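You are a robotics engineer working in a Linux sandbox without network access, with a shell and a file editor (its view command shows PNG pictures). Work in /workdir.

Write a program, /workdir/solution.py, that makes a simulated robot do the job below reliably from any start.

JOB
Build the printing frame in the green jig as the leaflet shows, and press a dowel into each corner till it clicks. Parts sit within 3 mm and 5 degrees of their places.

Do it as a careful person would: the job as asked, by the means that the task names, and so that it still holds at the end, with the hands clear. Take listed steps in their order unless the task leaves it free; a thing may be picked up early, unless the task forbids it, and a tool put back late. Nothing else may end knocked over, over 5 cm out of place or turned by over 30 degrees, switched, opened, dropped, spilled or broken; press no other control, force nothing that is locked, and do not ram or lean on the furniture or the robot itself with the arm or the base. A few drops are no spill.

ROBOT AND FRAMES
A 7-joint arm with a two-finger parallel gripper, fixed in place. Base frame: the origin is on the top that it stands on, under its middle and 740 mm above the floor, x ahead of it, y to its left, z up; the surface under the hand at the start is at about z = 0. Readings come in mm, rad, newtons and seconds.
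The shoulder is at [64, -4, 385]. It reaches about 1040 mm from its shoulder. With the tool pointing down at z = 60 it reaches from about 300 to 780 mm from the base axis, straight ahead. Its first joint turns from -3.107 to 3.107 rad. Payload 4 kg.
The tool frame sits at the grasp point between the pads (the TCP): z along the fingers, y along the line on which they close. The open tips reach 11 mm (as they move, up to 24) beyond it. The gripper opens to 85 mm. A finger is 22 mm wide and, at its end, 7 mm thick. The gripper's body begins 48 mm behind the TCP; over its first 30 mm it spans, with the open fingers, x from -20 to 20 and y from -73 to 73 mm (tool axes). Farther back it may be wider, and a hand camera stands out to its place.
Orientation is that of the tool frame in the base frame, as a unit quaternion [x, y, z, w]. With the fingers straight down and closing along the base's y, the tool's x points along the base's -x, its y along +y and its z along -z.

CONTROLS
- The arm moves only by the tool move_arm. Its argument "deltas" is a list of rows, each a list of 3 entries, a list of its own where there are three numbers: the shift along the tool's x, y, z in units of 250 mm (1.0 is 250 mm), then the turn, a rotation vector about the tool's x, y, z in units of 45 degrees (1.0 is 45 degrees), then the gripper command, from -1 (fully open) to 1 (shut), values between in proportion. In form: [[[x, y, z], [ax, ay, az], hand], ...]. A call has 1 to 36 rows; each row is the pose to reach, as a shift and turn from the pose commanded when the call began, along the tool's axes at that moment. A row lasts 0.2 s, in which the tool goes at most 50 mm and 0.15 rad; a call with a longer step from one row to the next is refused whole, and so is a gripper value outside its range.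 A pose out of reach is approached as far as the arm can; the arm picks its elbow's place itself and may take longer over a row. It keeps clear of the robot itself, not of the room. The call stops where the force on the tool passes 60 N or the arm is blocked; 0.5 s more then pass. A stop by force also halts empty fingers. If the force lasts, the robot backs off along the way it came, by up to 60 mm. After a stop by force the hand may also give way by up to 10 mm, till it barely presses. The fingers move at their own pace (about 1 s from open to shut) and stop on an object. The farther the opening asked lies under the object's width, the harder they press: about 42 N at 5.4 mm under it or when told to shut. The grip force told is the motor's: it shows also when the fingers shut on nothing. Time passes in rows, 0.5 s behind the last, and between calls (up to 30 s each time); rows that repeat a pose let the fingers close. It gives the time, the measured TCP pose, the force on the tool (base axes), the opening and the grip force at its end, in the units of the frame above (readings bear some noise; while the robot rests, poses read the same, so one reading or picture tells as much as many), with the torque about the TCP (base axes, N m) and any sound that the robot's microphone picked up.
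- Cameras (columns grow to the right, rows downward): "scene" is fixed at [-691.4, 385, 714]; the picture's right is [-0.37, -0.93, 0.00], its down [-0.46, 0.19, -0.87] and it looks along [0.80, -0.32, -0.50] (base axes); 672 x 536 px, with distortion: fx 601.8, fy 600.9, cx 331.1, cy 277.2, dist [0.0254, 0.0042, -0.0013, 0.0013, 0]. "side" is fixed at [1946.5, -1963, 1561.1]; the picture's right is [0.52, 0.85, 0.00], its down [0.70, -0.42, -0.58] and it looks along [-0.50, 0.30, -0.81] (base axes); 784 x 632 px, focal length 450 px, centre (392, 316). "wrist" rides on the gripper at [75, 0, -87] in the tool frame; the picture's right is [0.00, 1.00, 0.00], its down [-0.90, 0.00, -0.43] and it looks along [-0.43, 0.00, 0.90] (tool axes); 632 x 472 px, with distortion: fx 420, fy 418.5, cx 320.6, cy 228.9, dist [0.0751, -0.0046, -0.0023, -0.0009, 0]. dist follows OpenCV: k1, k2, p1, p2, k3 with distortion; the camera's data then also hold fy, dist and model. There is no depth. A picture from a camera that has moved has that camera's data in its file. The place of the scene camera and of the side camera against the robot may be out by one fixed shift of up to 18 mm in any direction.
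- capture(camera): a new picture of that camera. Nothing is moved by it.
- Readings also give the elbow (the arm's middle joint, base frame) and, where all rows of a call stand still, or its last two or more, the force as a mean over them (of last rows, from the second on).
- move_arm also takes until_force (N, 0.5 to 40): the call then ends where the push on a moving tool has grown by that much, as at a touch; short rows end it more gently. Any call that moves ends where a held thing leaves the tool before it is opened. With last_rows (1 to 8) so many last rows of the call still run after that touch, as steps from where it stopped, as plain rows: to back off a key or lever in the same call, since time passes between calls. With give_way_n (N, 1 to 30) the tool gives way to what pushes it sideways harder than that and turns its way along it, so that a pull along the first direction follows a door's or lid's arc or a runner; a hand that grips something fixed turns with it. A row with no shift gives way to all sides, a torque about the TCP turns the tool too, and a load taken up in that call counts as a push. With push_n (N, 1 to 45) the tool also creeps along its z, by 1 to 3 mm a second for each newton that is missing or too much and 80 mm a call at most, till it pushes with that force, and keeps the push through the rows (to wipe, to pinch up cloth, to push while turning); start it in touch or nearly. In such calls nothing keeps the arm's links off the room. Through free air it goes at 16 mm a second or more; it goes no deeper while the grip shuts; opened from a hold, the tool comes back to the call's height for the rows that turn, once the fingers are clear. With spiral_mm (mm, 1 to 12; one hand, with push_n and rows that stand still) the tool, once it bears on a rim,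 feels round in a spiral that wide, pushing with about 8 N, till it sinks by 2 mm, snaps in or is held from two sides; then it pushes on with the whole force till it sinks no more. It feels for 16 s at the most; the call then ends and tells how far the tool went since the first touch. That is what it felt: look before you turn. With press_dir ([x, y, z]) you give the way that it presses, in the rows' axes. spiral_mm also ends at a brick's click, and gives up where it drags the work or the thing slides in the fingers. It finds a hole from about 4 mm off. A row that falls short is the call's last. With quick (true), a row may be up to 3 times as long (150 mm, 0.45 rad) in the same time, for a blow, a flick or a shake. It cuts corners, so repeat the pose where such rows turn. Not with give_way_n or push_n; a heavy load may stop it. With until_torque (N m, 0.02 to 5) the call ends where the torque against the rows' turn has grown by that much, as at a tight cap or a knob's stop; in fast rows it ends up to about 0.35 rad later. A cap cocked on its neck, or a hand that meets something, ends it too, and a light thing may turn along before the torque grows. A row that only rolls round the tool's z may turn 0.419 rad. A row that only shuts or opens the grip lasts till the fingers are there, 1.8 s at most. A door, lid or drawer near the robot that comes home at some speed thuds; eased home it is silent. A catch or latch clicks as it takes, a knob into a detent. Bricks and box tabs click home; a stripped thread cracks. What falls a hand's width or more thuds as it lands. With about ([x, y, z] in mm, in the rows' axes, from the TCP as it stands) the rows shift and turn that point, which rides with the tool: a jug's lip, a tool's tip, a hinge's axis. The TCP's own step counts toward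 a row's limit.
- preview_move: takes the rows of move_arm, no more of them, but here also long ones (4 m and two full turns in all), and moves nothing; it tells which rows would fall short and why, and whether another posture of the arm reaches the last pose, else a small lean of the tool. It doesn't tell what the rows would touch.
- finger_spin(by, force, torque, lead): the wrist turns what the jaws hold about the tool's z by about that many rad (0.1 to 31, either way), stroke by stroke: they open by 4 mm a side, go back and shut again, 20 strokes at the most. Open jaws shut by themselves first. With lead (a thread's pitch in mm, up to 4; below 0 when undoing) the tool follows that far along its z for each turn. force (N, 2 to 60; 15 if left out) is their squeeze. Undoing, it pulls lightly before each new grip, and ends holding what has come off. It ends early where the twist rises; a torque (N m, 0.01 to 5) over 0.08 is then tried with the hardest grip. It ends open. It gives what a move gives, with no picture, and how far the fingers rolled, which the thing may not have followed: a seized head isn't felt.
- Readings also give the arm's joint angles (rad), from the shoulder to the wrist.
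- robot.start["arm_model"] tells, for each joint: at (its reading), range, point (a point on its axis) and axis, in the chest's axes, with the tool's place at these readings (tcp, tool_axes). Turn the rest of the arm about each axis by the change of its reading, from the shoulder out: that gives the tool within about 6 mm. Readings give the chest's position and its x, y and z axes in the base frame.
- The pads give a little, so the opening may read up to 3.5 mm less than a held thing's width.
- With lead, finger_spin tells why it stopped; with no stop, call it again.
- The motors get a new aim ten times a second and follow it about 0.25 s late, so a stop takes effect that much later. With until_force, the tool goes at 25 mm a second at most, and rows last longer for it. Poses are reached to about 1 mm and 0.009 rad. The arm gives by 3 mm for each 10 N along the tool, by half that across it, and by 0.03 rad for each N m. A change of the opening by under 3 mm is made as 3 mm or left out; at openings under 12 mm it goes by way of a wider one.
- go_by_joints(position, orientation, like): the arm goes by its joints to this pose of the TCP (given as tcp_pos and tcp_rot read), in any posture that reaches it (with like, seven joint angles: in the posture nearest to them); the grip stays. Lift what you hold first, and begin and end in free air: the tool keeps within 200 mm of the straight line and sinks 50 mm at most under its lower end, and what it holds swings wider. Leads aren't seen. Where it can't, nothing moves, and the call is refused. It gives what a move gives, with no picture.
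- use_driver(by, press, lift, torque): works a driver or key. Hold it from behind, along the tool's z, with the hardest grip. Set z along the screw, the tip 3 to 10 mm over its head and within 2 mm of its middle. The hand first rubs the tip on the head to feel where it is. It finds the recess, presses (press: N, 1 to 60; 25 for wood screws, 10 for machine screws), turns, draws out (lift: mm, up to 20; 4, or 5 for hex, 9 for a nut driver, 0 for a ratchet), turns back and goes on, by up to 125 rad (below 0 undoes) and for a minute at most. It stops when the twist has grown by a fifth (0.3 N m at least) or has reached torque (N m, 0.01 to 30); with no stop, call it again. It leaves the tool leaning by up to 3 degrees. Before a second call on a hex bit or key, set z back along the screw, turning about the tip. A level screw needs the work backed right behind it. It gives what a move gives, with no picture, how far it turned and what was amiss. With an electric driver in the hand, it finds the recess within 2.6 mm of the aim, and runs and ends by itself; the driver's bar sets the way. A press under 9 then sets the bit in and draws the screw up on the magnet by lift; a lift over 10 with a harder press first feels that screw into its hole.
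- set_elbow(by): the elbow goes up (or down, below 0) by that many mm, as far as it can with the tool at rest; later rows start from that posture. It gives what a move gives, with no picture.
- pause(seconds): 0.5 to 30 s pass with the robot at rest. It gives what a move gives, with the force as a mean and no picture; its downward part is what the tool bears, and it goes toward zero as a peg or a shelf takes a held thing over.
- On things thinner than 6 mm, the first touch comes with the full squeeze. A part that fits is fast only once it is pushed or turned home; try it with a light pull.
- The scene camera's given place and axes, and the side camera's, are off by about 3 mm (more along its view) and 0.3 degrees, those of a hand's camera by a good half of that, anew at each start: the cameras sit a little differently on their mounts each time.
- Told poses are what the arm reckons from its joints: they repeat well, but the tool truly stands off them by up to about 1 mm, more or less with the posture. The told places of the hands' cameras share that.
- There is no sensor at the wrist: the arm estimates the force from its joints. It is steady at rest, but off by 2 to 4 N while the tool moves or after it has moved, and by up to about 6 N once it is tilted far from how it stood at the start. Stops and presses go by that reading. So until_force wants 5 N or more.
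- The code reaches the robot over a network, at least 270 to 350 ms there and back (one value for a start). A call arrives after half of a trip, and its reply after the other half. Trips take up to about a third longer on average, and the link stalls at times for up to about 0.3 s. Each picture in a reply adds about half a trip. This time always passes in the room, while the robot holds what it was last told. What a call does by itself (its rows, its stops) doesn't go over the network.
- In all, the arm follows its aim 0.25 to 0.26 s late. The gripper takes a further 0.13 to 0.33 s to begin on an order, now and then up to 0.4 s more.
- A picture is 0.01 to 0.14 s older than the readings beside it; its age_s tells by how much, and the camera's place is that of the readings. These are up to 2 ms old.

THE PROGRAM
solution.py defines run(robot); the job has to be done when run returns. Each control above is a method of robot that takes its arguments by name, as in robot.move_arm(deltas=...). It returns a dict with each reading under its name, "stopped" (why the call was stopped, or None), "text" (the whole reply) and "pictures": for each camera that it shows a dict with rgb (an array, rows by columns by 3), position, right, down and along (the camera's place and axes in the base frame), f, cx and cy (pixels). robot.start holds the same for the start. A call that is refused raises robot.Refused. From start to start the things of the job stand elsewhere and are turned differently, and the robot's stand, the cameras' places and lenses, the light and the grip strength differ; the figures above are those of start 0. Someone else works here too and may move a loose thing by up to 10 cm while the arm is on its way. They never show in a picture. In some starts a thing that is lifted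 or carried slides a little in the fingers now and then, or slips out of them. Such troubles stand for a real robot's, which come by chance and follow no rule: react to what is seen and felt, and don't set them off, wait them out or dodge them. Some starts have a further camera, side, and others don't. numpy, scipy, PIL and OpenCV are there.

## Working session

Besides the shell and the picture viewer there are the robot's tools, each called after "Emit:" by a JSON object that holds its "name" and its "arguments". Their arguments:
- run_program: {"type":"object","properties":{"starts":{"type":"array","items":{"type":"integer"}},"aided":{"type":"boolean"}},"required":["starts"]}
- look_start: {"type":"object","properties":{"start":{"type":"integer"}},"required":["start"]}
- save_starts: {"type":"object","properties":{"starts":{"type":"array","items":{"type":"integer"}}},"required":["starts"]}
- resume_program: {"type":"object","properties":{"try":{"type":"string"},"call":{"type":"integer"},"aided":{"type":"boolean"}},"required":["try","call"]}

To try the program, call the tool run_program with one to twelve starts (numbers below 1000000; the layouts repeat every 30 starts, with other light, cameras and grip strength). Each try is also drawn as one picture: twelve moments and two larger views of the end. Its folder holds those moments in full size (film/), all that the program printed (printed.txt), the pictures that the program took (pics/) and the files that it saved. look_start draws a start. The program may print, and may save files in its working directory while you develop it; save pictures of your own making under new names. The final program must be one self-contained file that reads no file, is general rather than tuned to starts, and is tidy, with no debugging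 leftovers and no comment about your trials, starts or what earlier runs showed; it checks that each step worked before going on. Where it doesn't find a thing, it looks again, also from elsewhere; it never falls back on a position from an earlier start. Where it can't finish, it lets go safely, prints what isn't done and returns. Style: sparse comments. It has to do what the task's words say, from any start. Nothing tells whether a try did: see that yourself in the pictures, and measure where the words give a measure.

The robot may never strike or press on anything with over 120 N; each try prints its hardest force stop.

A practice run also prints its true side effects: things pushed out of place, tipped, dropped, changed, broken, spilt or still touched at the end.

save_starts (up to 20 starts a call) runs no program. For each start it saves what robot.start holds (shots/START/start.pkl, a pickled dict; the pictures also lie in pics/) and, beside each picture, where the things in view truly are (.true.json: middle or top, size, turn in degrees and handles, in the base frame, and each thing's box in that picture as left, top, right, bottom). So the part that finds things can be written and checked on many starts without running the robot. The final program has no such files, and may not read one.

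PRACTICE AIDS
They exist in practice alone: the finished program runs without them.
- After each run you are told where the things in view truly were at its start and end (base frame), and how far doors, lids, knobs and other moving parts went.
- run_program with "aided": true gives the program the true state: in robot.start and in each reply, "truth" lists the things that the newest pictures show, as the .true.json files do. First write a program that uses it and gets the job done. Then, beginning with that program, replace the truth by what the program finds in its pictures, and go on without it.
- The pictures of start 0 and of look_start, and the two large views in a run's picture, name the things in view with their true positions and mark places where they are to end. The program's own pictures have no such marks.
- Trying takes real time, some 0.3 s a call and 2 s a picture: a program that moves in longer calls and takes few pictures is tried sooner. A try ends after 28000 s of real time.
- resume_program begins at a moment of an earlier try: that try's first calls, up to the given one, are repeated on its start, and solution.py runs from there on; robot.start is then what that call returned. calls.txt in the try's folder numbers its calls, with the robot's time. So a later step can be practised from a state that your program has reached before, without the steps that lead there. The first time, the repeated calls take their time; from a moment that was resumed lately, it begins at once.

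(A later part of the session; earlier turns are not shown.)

```bash
cd /workdir && wc -l src/*.py && cat src/00_head.py src/10_parts.py src/20_kin.py
```

```text
  105 src/00_head.py
  180 src/10_parts.py
   83 src/20_kin.py
  177 src/25_plan.py
  113 src/30_arm.py
  119 src/40_view.py
  120 src/45_fit.py
  323 src/50_find.py
  175 src/60_look.py
  121 src/70_hands.py
  150 src/75_bars.py
  143 src/80_dowels.py
 1809 total
"""Builds the printing frame in the jig: two long bars, two short bars, four dowels.

Lengths are in mm and angles in rad. A pose is a 4 x 4 matrix in the base frame.
"""
import copy

import cv2
import numpy as np
from scipy import ndimage
from scipy.spatial.transform import Rotation

UP = np.array([0.0, 0.0, 1.0])
DEG = np.pi / 180


class Trouble(Exception):
    """A step did not work out."""


# ---------------------------------------------------------------- geometry

def norm(v):
    return np.linalg.norm(v, axis=-1)


def unit(v):
    v = np.asarray(v, float)
    return v / np.maximum(norm(v), 1e-12)[..., None]


def wrap(a, period=2 * np.pi):
    return (a + period / 2) % period - period / 2


def pose(p=(0, 0, 0), R=np.eye(3)):
    T = np.eye(4)
    T[:3, :3], T[:3, 3] = R, p
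    return T


def shift(x=0.0, y=0.0, z=0.0):
    return pose((x, y, z))


def turn(x=0.0, y=0.0, z=0.0):
    return pose(R=Rotation.from_rotvec([x, y, z]).as_matrix())


def flat(x, y, z, yaw):
    return shift(x, y, z) @ turn(z=yaw)


def inv(T):
    return pose(-T[:3, :3].T @ T[:3, 3], T[:3, :3].T)


def apply(T, points):
    return np.asarray(points, float) @ T[:3, :3].T + T[:3, 3]


def rotvec(T):
    return Rotation.from_matrix(T[:3, :3]).as_rotvec()


def heading(T):
    return np.arctan2(T[1, 0], T[0, 0])


def levelled(T):
    return flat(T[0, 3], T[1, 3], 0, heading(T))


def raised(T, dz):
    return shift(z=dz) @ T


def blend(A, B, t):
    R = A[:3, :3] @ Rotation.from_rotvec(t * rotvec(inv(A) @ B)).as_matrix()
    return pose((1 - t) * A[:3, 3] + t * B[:3, 3], R)


def grid(*axes):
    return np.stack(np.meshgrid(*axes, indexing="ij"), -1).reshape(-1, len(axes))


def span(a, b, step):
    return np.linspace(a, b, max(2, int(np.ceil(abs(b - a) / step)) + 1))


def ramp(x, zero, one):
    return np.clip((x - zero) / (one - zero), 0, 1)


def box_distance(points, centre, half):
    d = np.abs(points - centre) - half
    return norm(np.maximum(d, 0)) + np.minimum(d.max(-1), 0)


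def rod(a, b, radius, step):
    t = span(0, 1, step / max(norm(np.subtract(b, a)), 1e-6))[:, None]
    return np.c_[(1 - t) * a + t * np.array(b, float), np.full(len(t), radius)]


DOWNWARD = turn(x=np.pi)


# ---------------------------------------------------------------- parts

DECK, STOP_TOP = 20.0, 31.0
BAR_WIDTH, BAR_HEIGHT, LAP = 28.0, 24.0, 28.5
HOLE_RADIUS = 5.15
BAR_LEVEL = 32.5
FRAME_TOP = BAR_LEVEL + BAR_HEIGHT / 2
DOWEL_LENGTH, DOWEL_RADIUS = 34.0, 5.0
BOARD = 6.0
LEAFLET_SLOPE = 55 * DEG

# Weights of red, green and blue that make a material stand out from what lies beside it.
GREEN, RED, PALE, WOOD, BRIGHT = (-2, 2, 0), (1, -0.2, 0), (1.2, 0, -0.4), (1.5, 0, -1.5), (0.3, 0.4, 0.3)
PINK = (3, -3.6, 0.3)


class Box:
    """A box with rounded edges, for collisions and lines of sight."""

    def __init__(self, T, half, radius=0.0):
        self.T, self.half, self.radius = T, np.array(half, float), radius

    def moved(self, T):
        return Box(T @ self.T, self.half, self.radius)

    def distance(self, points):
        return box_distance((points - self.T[:3, 3]) @ self.T[:3, :3], 0, self.half) - self.radius

    def hides(self, eye, points):
        R, half = self.T[:3, :3], self.half + 0.8 * self.radius - 0.2
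        origin, ray = (eye - self.T[:3, 3]) @ R, (points - eye) @ R + 1e-9
        a, b = (-half - origin) / ray, (half - origin) / ray
        near, far = np.minimum(a, b).max(-1), np.maximum(a, b).min(-1)
        return (near < far) & (near < 1) & (far > 0)


def block(x, y, z):
    low, high = np.sort(np.array([x, y, z], float), 1).T
    return Box(pose((low + high) / 2), (high - low) / 2)


class Shape:
    """A part in its own frame: its boxes, and points along the edges of its faces."""

    def __init__(self, *boxes):
        self.boxes = list(boxes)
        self.edges = np.zeros((0, 5, 3))
        self.outline, self.worth = np.zeros(0, bool), np.zeros(0)

    def add(self, points, face, flank, signal, outline=False):
        along = unit(np.cross(face, flank))
        rows = np.stack(np.broadcast_arrays(points, along, face, flank, np.array(signal, float)), 1)
        self.edges = np.r_[self.edges, rows]
        self.outline = np.r_[self.outline, np.full(len(rows), outline)]
        self.worth = np.r_[self.worth, np.ones(len(rows))]

    def line(self, a, b, face, flank, signal, step):
        length = norm(np.subtract(b, a))
        t = (span(2, length - 2, step) / length)[:, None]
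        self.add((1 - t) * a + t * np.array(b, float), np.array(face, float), np.array(flank, float), signal)

    def rim(self, corners, z, signal, step):
        """The edges of a top face, with its corners given counter-clockwise."""
        corners = np.c_[corners, np.full(len(corners), z)]
        for a, b in zip(corners, np.roll(corners, -1, 0)):
            self.line(a, b, UP, unit(np.cross(b - a, UP)), signal, step)

    def hole(self, x, y, z, radius):
        ring = circle(20)
        self.add((x, y, z) + radius * ring, UP, -ring, PALE)


def circle(n, phase=0.0):
    a = (np.arange(n) + phase) * 2 * np.pi / n
    return np.c_[np.cos(a), np.sin(a), np.zeros(n)]


def rectangle(x, y):
    (a, b), (c, d) = sorted(x), sorted(y)
    return np.array([(a, c), (b, c), (b, d), (a, d)], float)


def jig_shape():
    shape = Shape(block((-175, 175), (-125, 125), (0, DECK)))
    shape.rim(rectangle((-175, 175), (-125, 125)), DECK, GREEN, 8)
    angle = np.array([(158, 108), (129, 108), (129, 101), (151, 101), (151, 79), (158, 79)]) - 0.2
    for u, v in grid([-1, 1], [-1, 1]):
        inner = (80 * u, 100 * u), (63.2 * v, 71.2 * v)
        shape.rim((angle * (u, v))[::u * v], STOP_TOP, RED, 2.5)
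        shape.rim(rectangle(*inner), 29, RED, 2.5)
        for x, y in (inner, ((129 * u, 158 * u), (101 * v, 108 * v)), ((151 * u, 158 * u), (79 * v, 108 * v))):
            shape.boxes.append(block(x, y, (DECK, STOP_TOP)))
    return shape


def bar_shape(length, laps_up):
    end, side, top = length / 2, BAR_WIDTH / 2, BAR_HEIGHT / 2
    shoulder, full = end - LAP, top if not laps_up else -top
    shape = Shape(block((-end, end), (-side, side), (0, full)), block((-shoulder, shoulder), (-side, side), (0, -full)))
    shape.length, shape.hole_at = length, end - side
    shape.name = "long bar" if laps_up else "short bar"
    shape.spheres = np.concatenate([rod((-x + 6, y, z), (x - 6, y, z), 6, 12) for y in (-8, 8)
                                    for x, z in ((end, full / 2), (shoulder, -full / 2))])
    reach = shoulder if laps_up else end
    shape.rim(rectangle((-reach, reach), (-side, side)), top, PALE, 3.5)
    for s in (-1, 1):
        shape.hole(s * shape.hole_at, 0, 0 if laps_up else top, HOLE_RADIUS)
        if laps_up:
            shape.line((s * end, -side, 0), (s * end, side, 0), UP, (s, 0, 0), PALE, 3.5)
            for y in (-side, side):
                shape.line((s * shoulder, y, 0), (s * end, y, 0), UP, (0, np.sign(y), 0), PALE, 3.5)
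    shape.worth[np.abs(shape.edges[:, 3, 0]) > 0.01] = 2.5
    return shape


def dowel_shape():
    end, r, chamfer = DOWEL_LENGTH / 2, DOWEL_RADIUS, 1.0
    shape = Shape(Box(np.eye(4), (0, 0, end - 4), r))
    shape.name, shape.length = "dowel", DOWEL_LENGTH
    shape.spheres = rod((r - end) * UP, (end - r) * UP, r, 5)
    ring, left, right = circle(24), circle(24, -0.5), circle(24, 0.5)
    for z in span(2 - end, end - 2, 2):
        shape.add(r * ring + z * UP, left, right, PINK, True)
        shape.add(r * ring + z * UP, right, left, PINK, True)
    for s in (-1, 1):
        axis = np.tile(s * UP, (24, 1))
        bevel = unit(ring + axis)
        for points, a, b in (((r - chamfer) * ring + end * axis, axis, bevel),
                             (r * ring + (end - chamfer) * axis, bevel, ring)):
            shape.add(points, a, b, PINK, True)
            shape.add(points, b, a, PINK, True)
    return shape


def rack_shape():
    """The rack, with the board that it stands on."""
    shape = Shape(block((-25, 155), (-115, 115), (0, BOARD)), block((-14, 14), (-95, 95), (BOARD, 18)))
    shape.rim(rectangle((-25, 155), (-115, 115)), BOARD, WOOD, 8)
    shape.rim(rectangle((-14, 14), (-95, 95)), 18, WOOD, 5)
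    for y in (-75, -25, 25, 75):
        shape.hole(0, y, 18, 5.5)
    return shape


def leaflet_shape():
    shape = Shape(block((-210, 210), (-157, 157), (-162, 0)))
    shape.rim(rectangle((-210, 210), (-157, 157)), 0, BRIGHT, 12)
    return shape


JIG, RACK, LEAFLET, DOWEL = jig_shape(), rack_shape(), leaflet_shape(), dowel_shape()
LONG, SHORT = bar_shape(300, True), bar_shape(200, False)


class Part:
    def __init__(self, shape, T, views=()):
        self.shape, self.T, self.views = shape, T, list(views)

    def moved(self, T):
        return Part(self.shape, T @ self.T)

    @property
    def at(self):
        return self.T[:3, 3]

    @property
    def boxes(self):
        return [box.moved(self.T) for box in self.shape.boxes]



# The places of the parts in the jig's frame, in the leaflet's order.
SLOTS = ([Part(LONG, shift(0, v, BAR_LEVEL)) for v in (-86, 86)]
         + [Part(SHORT, flat(u, 0, BAR_LEVEL, np.pi / 2)) for u in (-136, 136)]
         + [Part(DOWEL, shift(u, v, DECK + DOWEL_LENGTH / 2)) for u, v in grid([-136, 136], [-86, 86])])


def slots_for(shape):
    return [slot for slot in SLOTS if slot.shape is shape]

# ---------------------------------------------------------------- kinematics

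class Kinematics:
    """The arm as a chain of screw axes, taken at its upright zero posture."""

    def __init__(self, start):
        model = start["arm_model"]
        self.low, self.high = np.array(model["range"], float).T
        T = pose(start["chest position"], np.array(start["chest axes"], float).T)
        axes, points = [], []
        for axis, point, at in zip(model["axis"], model["point"], model["at"]):
            axes.append(T[:3, :3] @ unit(axis))
            points.append(apply(T, point))
            T = T @ pose(point) @ turn(*(-at * unit(axis))) @ inv(pose(point))
        self.axes, self.points = np.array(axes), np.array(points)
        tool = Rotation.from_matrix(np.array(model["tool_axes"], float).T).as_matrix()
        self.tool = T @ pose(model["tcp"], tool)
        self.skews = np.array([np.cross(np.eye(3), a) for a in self.axes])
        heights = self.points[:, 2]
        self.shoulder = np.r_[self.points[0, :2], heights[1]]
        self.upper, self.fore = heights[3] - heights[1], heights[5] - heights[3]
        self.hand = self.tool[2, 3] - heights[5]

    def forward(self, q):
        """Tool poses, joint points and joint axes for rows of joint angles."""
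        q = np.atleast_2d(q)
        R, t = np.tile(np.eye(3), (len(q), 1, 1)), np.zeros((len(q), 3))
        points, axes = [], []
        for K, point, axis, a in zip(self.skews, self.points, self.axes, q.T[:, :, None, None]):
            points.append(R @ point + t)
            axes.append(R @ axis)
            R = R @ (np.eye(3) + np.sin(a) * K + (1 - np.cos(a)) * (K @ K))
            t = points[-1] - R @ point
        T = np.tile(np.eye(4), (len(q), 1, 1))
        T[:, :3, :3], T[:, :3, 3] = R, t
        return T @ self.tool, np.stack(points, 1), np.stack(axes, 1)

    def settle(self, q, goal, rounds=6):
        """Least joint change that brings each row of q to the goal; also whether it got there."""
        q = np.array(np.atleast_2d(q), float)
        for k in range(rounds + 1):
            T, points, axes = self.forward(q)
            spin = Rotation.from_matrix(goal[:3, :3] @ T[:, :3, :3].transpose(0, 2, 1)).as_rotvec()
            error = np.c_[goal[:3, 3] - T[:, :3, 3], 300 * spin]
            if k == rounds or norm(error).max() < 0.05:
                return q, norm(error) < 0.5
            J = np.concatenate([np.cross(axes, T[:, None, :3, 3] - points), 300 * axes], 2)
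            gram = J.transpose(0, 2, 1) @ J + 9 * np.eye(6)
            q += np.clip((J @ np.linalg.solve(gram, error[..., None]))[..., 0], -0.3, 0.3)

    def slack(self, q):
        """Room to the nearest joint limit."""
        return np.minimum(q - self.low, self.high - q).min(-1)

    def postures(self, goal, swivels=np.arange(-75, 76, 15) * DEG):
        """Elbow-up postures that reach the goal."""
        line = goal[:3, 3] - self.hand * goal[:3, 2] - self.shoulder
        d = norm(line)
        bend = (d * d - self.upper ** 2 - self.fore ** 2) / (2 * self.upper * self.fore)
        if not np.cos(self.high[3]) < bend < np.cos(0.25):
            return np.zeros((0, 7))
        line /= d
        top = unit(UP - line * line[2])
        out = np.outer(np.cos(swivels), top) + np.outer(np.sin(swivels), np.cross(line, top))
        along = (self.upper ** 2 + d * d - self.fore ** 2) / (2 * d)
        elbow = along * line + np.sqrt(self.upper ** 2 - along ** 2) * out
        q = np.zeros((len(swivels), 7))
        q[:, 0] = np.arctan2(elbow[:, 1], elbow[:, 0])
        q[:, 1] = np.arccos(elbow[:, 2] / self.upper)
        back = np.cos(q[:, 0] - np.arctan2(line[1], line[0])) < -0.3
        q[back, 0], q[back, 1] = wrap(q[back, 0] + np.pi), -q[back, 1]
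        fore = Rotation.from_euler("ZY", q[:, :2]).inv().apply(d * line - elbow)
        q[:, 2], q[:, 3] = -np.arctan2(fore[:, 1], fore[:, 0]), np.arccos(bend)
        arm = Rotation.from_euler("ZY", q[:, :2]) * Rotation.from_euler("ZY", q[:, 2:4] * [-1, 1])
        W = arm.inv().as_matrix() @ goal[:3, :3] @ self.tool[:3, :3].T
        q[:, 4] = -np.arctan2(W[:, 1, 2], W[:, 0, 2])
        q[:, 5] = np.arccos(np.clip(W[:, 2, 2], -1, 1))
        q[:, 6] = -np.arctan2(W[:, 2, 1], -W[:, 2, 0])
        flipped = q * [1, 1, 1, 1, 1, -1, 1] + [0, 0, 0, 0, np.pi, 0, np.pi]
        q, there = self.settle(wrap(np.r_[q, flipped]), goal)
        return q[there & (self.slack(q) > 0.03)]
```

```bash
cd /workdir && cat src/25_plan.py src/30_arm.py src/40_view.py
```

```text
# ---------------------------------------------------------------- collisions and routes

PLATE = block((-90, 123), (-128, 221), (73, 103))
COLUMN = Box(shift(60, 0, 250), (0, 0, 150), 50)
STAND = [PLATE, block((-70, 130), (-95, 95), (0, 75)), Box(shift(-59, 169, 500), (0, 0, 400), 29),
         Box(shift(-57, 169, 105), (40, 40, 8), 6), block((-90, 30), (115, 215), (790, 910))]
ARM_FLOOR, HAND_FLOOR = 60.0, 36.0


def tip_reach(opening):
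    return np.interp(opening, [0, 14, 20, 30, 40, 60, 85], [24.2, 24.5, 24.4, 23.7, 22.4, 18.9, 11.0])


def hand_spheres(opening, fine=False):
    """Rows of x, y, z, radius in the tool frame; with fine, the fingers are traced closely."""
    y, tip = opening / 2, tip_reach(opening)
    if fine:
        pad = grid(span(-11, 11, 3.7), [y, y + 7.3], tip - np.array([0, 3, 6, 10, 14, 19, 25, 31]))
        back = grid([-8, 0, 8], [y + 13.5], tip - np.array([8, 14, 22, 30]))
        finger = [np.c_[np.r_[pad, back], np.zeros(len(pad) + len(back))]]
    else:
        finger = [rod((0, y + 4, tip - 8), (0, y + 6, tip - 30), 14, 12)]
    finger += [rod((x, y + 7, tip - 46), (x, 14, -70), 9, 12) for x in (-11, 11)]
    finger += [rod((0, y + 24, tip - 48), (0, 57, -72 - opening / 6), 12, 12)]
    finger += [rod((60, 12, -150), (60, 32, -150), 22, 20), rod((-42, 9, -98), (-42, 9, -108), 22, 20)]
    finger = np.concatenate(finger)
    body = [rod((0, 0, -105), (0, 0, -250), 41, 25), rod((0, -25, -72), (0, 25, -72), 24, 25),
            rod((82, -6, -99), (82, 6, -99), 20, 20)]
    return np.concatenate([finger, finger * [1, -1, 1, 1]] + body)


def placed(spheres, T):
    return np.c_[apply(T, spheres[:, :3]), spheres[:, 3]]


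def load_spheres(held):
    return placed(held.shape.spheres, held.T) if held else np.zeros((0, 4))


def swept(spheres, poses):
    poses = np.asarray(poses)
    moved = np.tile(spheres, (len(poses), 1, 1))
    moved[..., :3] = spheres[:, :3] @ poses[:, :3, :3].transpose(0, 2, 1) + poses[:, None, :3, 3]
    return moved


def clearance(spheres, boxes, floor=0.0):
    """Least distance from each set of spheres to the boxes and the floor."""
    points, radii = spheres[..., :3], spheres[..., 3]
    distance = points[..., 2] - floor
    low, high = points.reshape(-1, 3).min(0), points.reshape(-1, 3).max(0)
    for box in boxes:
        if box_distance(box.T[:3, 3], (low + high) / 2, (high - low) / 2) < norm(box.half) + box.radius + 90:
            distance = np.minimum(distance, box.distance(points))
    return (distance - radii).min(-1)


class Planner:
    """Finds postures and joint routes that keep the arm, the hand and its load clear."""

    def __init__(self, kinematics):
        self.kin = kinematics
        self.room, self.things = [], []
        self.random = np.random.default_rng(0)

    def fixed(self):
        return STAND + [COLUMN] + self.room

    def arm_gap(self, points):
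        def link(a, b, steps, radii):
            t = np.array(steps)[:, None]
            centres = (1 - t) * points[:, None, a] + t * points[:, None, b]
            return np.concatenate([centres, np.tile(np.array(radii)[:, None], (len(points), 1, 1))], -1)
        upper = link(1, 3, np.linspace(0.2, 1, 9), [52] * 7 + [60, 66])
        fore = link(3, 5, np.linspace(0.15, 1, 8), [58, 50, 46, 44, 44, 46, 52, 58])
        return np.minimum(clearance(upper, STAND + self.room, ARM_FLOOR),
                          clearance(fore, self.fixed(), ARM_FLOOR))

    def gap(self, q, load):
        T, points, _ = self.kin.forward(q)
        return np.minimum(self.arm_gap(points), clearance(swept(load, T), self.fixed() + self.things, HAND_FLOOR))

    def follow(self, poses, q=None):
        """First and last postures of the ways to trace all the poses, with their costs, best first."""
        first = self.kin.postures(poses[0]) if q is None else np.atleast_2d(q)
        q, cost, alive = first, np.zeros(len(first)), np.arange(len(first))
        for T in poses:
            if not len(alive):
                break
            before = q
            q, there = self.kin.settle(q, T)
            slack, gap = self.kin.slack(q), self.arm_gap(self.kin.forward(q)[1])
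            good = there & (slack > 0.05) & (gap > 14) & (q[:, 3] > 0.3) & (np.abs(q - before).max(1) < 0.7)
            strain = (0.5 * np.abs(q[:, 2]) + 6 * np.maximum(0, 0.3 - slack) + np.maximum(0, 50 - gap) / 15
                      + 6 * np.maximum(0, 0.4 - np.abs(q[:, 5])) + 4 * np.maximum(0, 0.7 - q[:, 3]))
            q, alive, cost = q[good], alive[good], np.maximum(cost, strain)[good]
        order = np.argsort(cost)
        return first[alive][order], q[order], cost[order]

    def passable(self, a, b, load, margin):
        n = int(np.abs(b - a).sum() / 0.035) + 2
        t = np.linspace(0, 1, n)[:, None]
        q = a + t * (b - a)
        if n > 16 and self.gap(q[4:-4:6], load).min() < min(margin):
            return False
        sweep = np.abs(b - a).sum()
        need = np.minimum(margin[1], np.minimum(margin[0] + 40 * sweep * t[:, 0], margin[2] + 40 * sweep * (1 - t[:, 0])))
        return bool((self.gap(q, load) >= need).all())

    def level_path(self, start, goal, rise):
        """Waypoints on the straight joint move, shifted so that the tool keeps its height or rises by so much."""
        t = np.linspace(0, 1, 2 + int(np.abs(goal - start).max() / 0.9 + (rise > 0)))[:, None]
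        path = start + t * (goal - start)
        T = self.kin.forward(path)[0]
        for k in range(1, len(path) - 1):
            T[k, 2, 3] = (1 - t[k, 0]) * T[0, 2, 3] + t[k, 0] * T[-1, 2, 3] + rise
            q, there = self.kin.settle(path[k], T[k])
            if there[0] and self.kin.slack(q[0]) > 0.05:
                path[k] = q[0]
        return list(path)

    def route(self, start, goal, load, margin=22.0):
        """Joint waypoints from start to goal, or None."""
        def free(a, b):
            ends = np.minimum(self.gap(np.array([a, b]), load) - 1, margin)
            return self.passable(a, b, load, (ends[0], margin, ends[1]))

        for rise in (0, 25, 60, 120, 200):
            path = self.level_path(start, goal, rise)
            if all(free(a, b) for a, b in zip(path, path[1:])):
                return path[1:]
        nodes, parents, sides = [start, goal], [None, None], [0, 1]
        low, high = np.minimum(start, goal), np.maximum(start, goal)
        for k in range(500):
            spread = np.array([0.3, 0.3, 0.5, 0.3, 0.3, 0.3, 0.3]) * min(0.4 + k / 40, 3)
            t = self.random.choice([0, 1, self.random.random(), self.random.random()])
            q = start + t * (goal - start) + self.random.normal(size=7) * spread
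            if k % 3 == 2:
                q = self.random.uniform(low - spread, high + spread)
            q[1] -= self.random.uniform(0, 0.5)
            q = np.clip(q, self.kin.low + 0.15, self.kin.high - 0.15)
            if self.gap(q, load)[0] < margin + 5:
                continue
            links = []
            for side in (0, 1):
                near = sorted((i for i in range(len(nodes)) if sides[i] == side), key=lambda i: norm(nodes[i] - q))
                links.append(next((i for i in near[:2] if free(nodes[i], q)), None))
            if None not in links:
                halves = [[], []]
                for half, i in zip(halves, links):
                    while i is not None:
                        half.append(nodes[i])
                        i = parents[i]
                return self.tighten(halves[0][::-1] + [q] + halves[1], free)[1:]
            for side, i in enumerate(links):
                if i is not None:
                    nodes.append(q), parents.append(i), sides.append(side)
        return None

    @staticmethod
    def tighten(path, free):
        for _ in range(3):
            i = 1
            while i < len(path) - 1:
                before, after = path[i - 1], path[i + 1]
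                if free(before, after):
                    del path[i]
                    continue
                for joints in ([0, 1, 2, 3, 4, 5, 6], [4, 5, 6], [0, 2]):
                    q = path[i].copy()
                    q[joints] += 0.4 * ((before + after) / 2 - q)[joints]
                    if free(before, q) and free(q, after):
                        path[i] = q
                i += 1
        return path


# ---------------------------------------------------------------- arm

class Arm:
    """Absolute moves on top of the robot's relative ones."""

    def __init__(self, robot):
        self.robot = robot
        self.kin = Kinematics(robot.start)
        self.planner = Planner(self.kin)
        self.sounds = ""
        self.note(robot.start)
        self.aim = self.T.copy()
        self.opening = min(self.width, 85.0)
        self.held = None

    def note(self, reply):
        self.reply = reply
        self.T = pose(reply["tcp_pos"], Rotation.from_quat(reply["tcp_rot"]).as_matrix())
        self.q = np.array(reply["joint angles"], float)
        self.width, self.force = reply["width"], np.array(reply["wrist_force"], float)
        self.stopped = reply["stopped"]
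        log("   .", reply["clock"], self.T[:3, 3], self.T[:3, 2], "F", self.force, "w", self.width, (self.stopped or "")[:70], extras(reply))
        self.sounds += " ".join(line for line in reply["text"].splitlines() if "click" in line)

    def spheres(self):
        return np.r_[hand_spheres(self.width), load_spheres(self.held)]

    def rows(self, poses, **options):
        steps = [inv(self.aim) @ T for T in poses]
        hand = float(np.clip(1 - self.opening / 42.5, -1, 1))
        deltas = [[(D[:3, 3] / 250).tolist(), (rotvec(D) / (np.pi / 4)).tolist(), hand] for D in steps]
        self.note(self.robot.move_arm(deltas=deltas, **options))
        if self.stopped and "row's line" in self.stopped:
            self.aim = min(trace([self.aim] + poses, 0.2), key=lambda T: norm(T[:3, 3] - self.T[:3, 3])).copy()
        elif self.stopped:
            self.aim = self.T.copy()
        elif "push_n" in options:
            self.aim = pose(self.T[:3, 3], poses[-1][:3, :3])
        else:
            self.aim = poses[-1].copy()
        return not self.stopped

    def line(self, goal, step=30.0, dwell=0, **options):
        """Straight move; False where it was stopped."""
        poses = between(self.aim, goal, step) + [goal] * dwell
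        return all(self.rows(poses[i:i + 36], **options) for i in range(0, len(poses), 36))

    def path(self, corners, step=30.0):
        poses = trace([self.aim] + list(corners), step)[1:]
        if not all(self.rows(poses[i:i + 36]) for i in range(0, len(poses), 36)):
            raise Trouble("a move was stopped")

    def touch(self, goal, force, step=5.0):
        """Moves toward the goal until something pushes back; True where something did."""
        direction = unit(goal[:3, 3] - self.aim[:3, 3])
        for _ in range(4):
            before = self.T[:3, 3]
            if self.line(goal, step, until_force=force):
                return False
            if "changed" not in self.stopped or (self.T[:3, 3] - before) @ direction < 1.5:
                return True
            if -self.force @ direction > 0.5 * force + 3:
                return True
        return True

    def wiggle(self, radius, depth):
        """Circles once or twice while bearing down lightly, so that a part which sits on an edge drops in."""
        centre = raised(self.aim, -depth)
        self.rows([pose(radius * side) @ centre for side in np.tile(circle(10), (2, 1))] + [centre])

    def grip(self, opening):
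        self.opening = opening
        self.rows([self.aim])

    def open(self, opening):
        if abs(self.width - opening) > 1.5:
            self.grip(opening)

    def go(self, goal, q):
        """Goes by a planned joint route to the posture q at the goal; False where there is no way."""
        route = self.planner.route(self.q, q, self.spheres())
        if route is None:
            return False
        for k, corner in enumerate(route):
            start = self.q
            parts = int(np.ceil(np.abs(corner - start).max() / 1.0 + 1e-6))
            for i in range(1, parts + 1):
                like = start + (corner - start) * i / parts
                T = goal if (k, i) == (len(route) - 1, parts) else self.kin.forward(like)[0][0]
                try:
                    self.note(self.robot.go_by_joints(
                        position=T[:3, 3].tolist(), like=like.tolist(),
                        orientation=Rotation.from_matrix(T[:3, :3]).as_quat().tolist()))
                except self.robot.Refused as why:
                    log("refused", why, like)
                    return False
                self.aim = self.T.copy() if self.stopped else T.copy()
                if self.stopped or np.abs(self.q - like).max() > 0.3:
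                    log("joint move off", self.stopped, self.q, like)
                    return False
        return True


def between(A, B, step):
    D = inv(A) @ B
    n = int(max(1, np.ceil(norm(D[:3, 3]) / step), np.ceil(norm(rotvec(D)) / min(0.12, step / 150))))
    return [blend(A, B, i / n) for i in range(1, n + 1)]



def trace(corners, step):
    return corners[:1] + [T for A, B in zip(corners, corners[1:]) for T in between(A, B, step)]

# ---------------------------------------------------------------- pictures

FINGER_ZONE = [block((-11.5, 11.5), (0, 8), (-39, 0.3)), block((-9, 9), (0, 14.5), (-50, -6)),
               block((-21, 21), (-2, 36), (-62, -37))]


def camera_pose(picture):
    axes = np.array([picture["right"], picture["down"], picture["along"]], float).T
    return pose(picture["position"], Rotation.from_matrix(axes).as_matrix())


class Camera:
    """What holds for all wrist pictures: the mount, its error and the colour of the table."""

    def __init__(self, mount):
        self.mount, self.error = mount, np.eye(4)
        self.greys = []

    def grey(self):
        return np.median(self.greys, 0)


class View:
    """A wrist picture with its camera model."""

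    def __init__(self, picture, camera, opening):
        self.camera, self.opening = camera, opening
        self.tool = camera_pose(picture) @ inv(camera.mount)
        self.focal = np.array([picture["f"], picture.get("fy", picture["f"])], float)
        self.centre = np.array([picture["cx"], picture["cy"]], float)
        self.dist = np.array(picture.get("dist", np.zeros(5)), float)
        self.size = np.array(picture["rgb"].shape[1::-1])
        self.raw = cv2.GaussianBlur(np.asarray(picture["rgb"], np.float32), (0, 0), 0.7) + 4
        self.free = self.beside_fingers()
        self.balanced, self.images = None, {}

    def imagined(self, tool, opening=None):
        """What the camera would cover from another pose."""
        view = copy.copy(self)
        view.tool = tool
        if opening is not None:
            view.opening = opening
            view.free = view.beside_fingers()
        return view

    @property
    def rgb(self):
        """Colours scaled so that the table is a middle grey."""
        if self.balanced is None:
            a, b, g = self.camera.grey()
            self.balanced = self.raw * (110 * np.exp([-a - g, -g, b - g])).astype(np.float32)
        return self.balanced

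    def tones(self, blur=0.8):
        """Logarithms of red over green, green over blue, and green over the table's."""
        r, g, b = np.log(cv2.GaussianBlur(self.rgb, (0, 0), blur) / 110).transpose(2, 0, 1)
        return r - g, g - b, g

    def note_grey(self):
        r, g, b = np.log(cv2.blur(self.raw, (5, 5))[::6, ::6]).reshape(-1, 3).T
        uv = grid(*[np.arange(0, n, 6) for n in self.size[::-1]])[:, ::-1]
        radius = norm(self.on_level(uv, 0)[:, :2])
        table = (np.abs(r - g) < 0.11) & (np.abs(g - b - 0.12) < 0.16) & (g > np.median(g) - 0.2) & (radius < 750)
        self.camera.greys += np.c_[r - g, g - b, g][table][::5].tolist()

    @property
    def T(self):
        return self.tool @ self.camera.mount @ self.camera.error

    @property
    def eye(self):
        return self.T[:3, 3]

    def pixels(self, c):
        depth = np.maximum(c[..., 2], 1.0)
        x, y = np.clip(c[..., 0] / depth, -2, 2), np.clip(c[..., 1] / depth, -2, 2)
        k1, k2, p1, p2, k3 = self.dist
        r = np.minimum(x * x + y * y, 2.0)
        gain = 1 + r * (k1 + r * (k2 + r * k3))
        return np.stack([x * gain + 2 * p1 * x * y + p2 * (r + 2 * x * x),
                         y * gain + p1 * (r + 2 * y * y) + 2 * p2 * x * y], -1) * self.focal + self.centre

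    def project(self, points):
        return self.pixels(apply(inv(self.T), points))

    def rays(self, uv):
        K = np.array([[self.focal[0], 0, self.centre[0]], [0, self.focal[1], self.centre[1]], [0, 0, 1]])
        xy = cv2.undistortPoints(np.array(uv, float).reshape(-1, 1, 2), K, self.dist).reshape(-1, 2)
        return unit(np.c_[xy, np.ones(len(xy))] @ self.T[:3, :3].T)

    def on_level(self, uv, z):
        rays = self.rays(uv)
        return self.eye + rays * ((z - self.eye[2]) / np.minimum(rays[:, 2], -0.05))[:, None]

    def beside_fingers(self):
        mask = np.ones(self.size[::-1], np.float32)
        for side in (1, -1):
            for box in FINGER_ZONE:
                corners = apply(box.T, grid(*[(-h, h) for h in box.half]))
                corners = (corners + [0, self.opening / 2, tip_reach(self.opening)]) * [1, side, 1]
                uv = self.project(apply(self.tool, corners))
                cv2.fillConvexPoly(mask, cv2.convexHull(np.round(uv).astype(np.int32)), 0)
        return cv2.erode(mask, np.ones((5, 5), np.uint8))

    def sample(self, image, uv):
        """Values of an image at pixel places of any shape; zero outside."""
        at = uv.reshape(-1, 2).astype(np.float32)
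        n = len(at)
        at = np.r_[at, np.zeros((-n % 256 or 256, 2), np.float32)].reshape(-1, 256, 2)
        values = cv2.remap(image, at, None, cv2.INTER_LINEAR)
        return values.reshape(-1, *image.shape[2:])[:n].reshape(uv.shape[:-1] + image.shape[2:])

    def sees(self, points, boxes=()):
        seen = self.sample(self.free, self.project(points)) > 0.99
        for box in boxes:
            seen &= ~box.hides(self.eye, points)
        return seen
```

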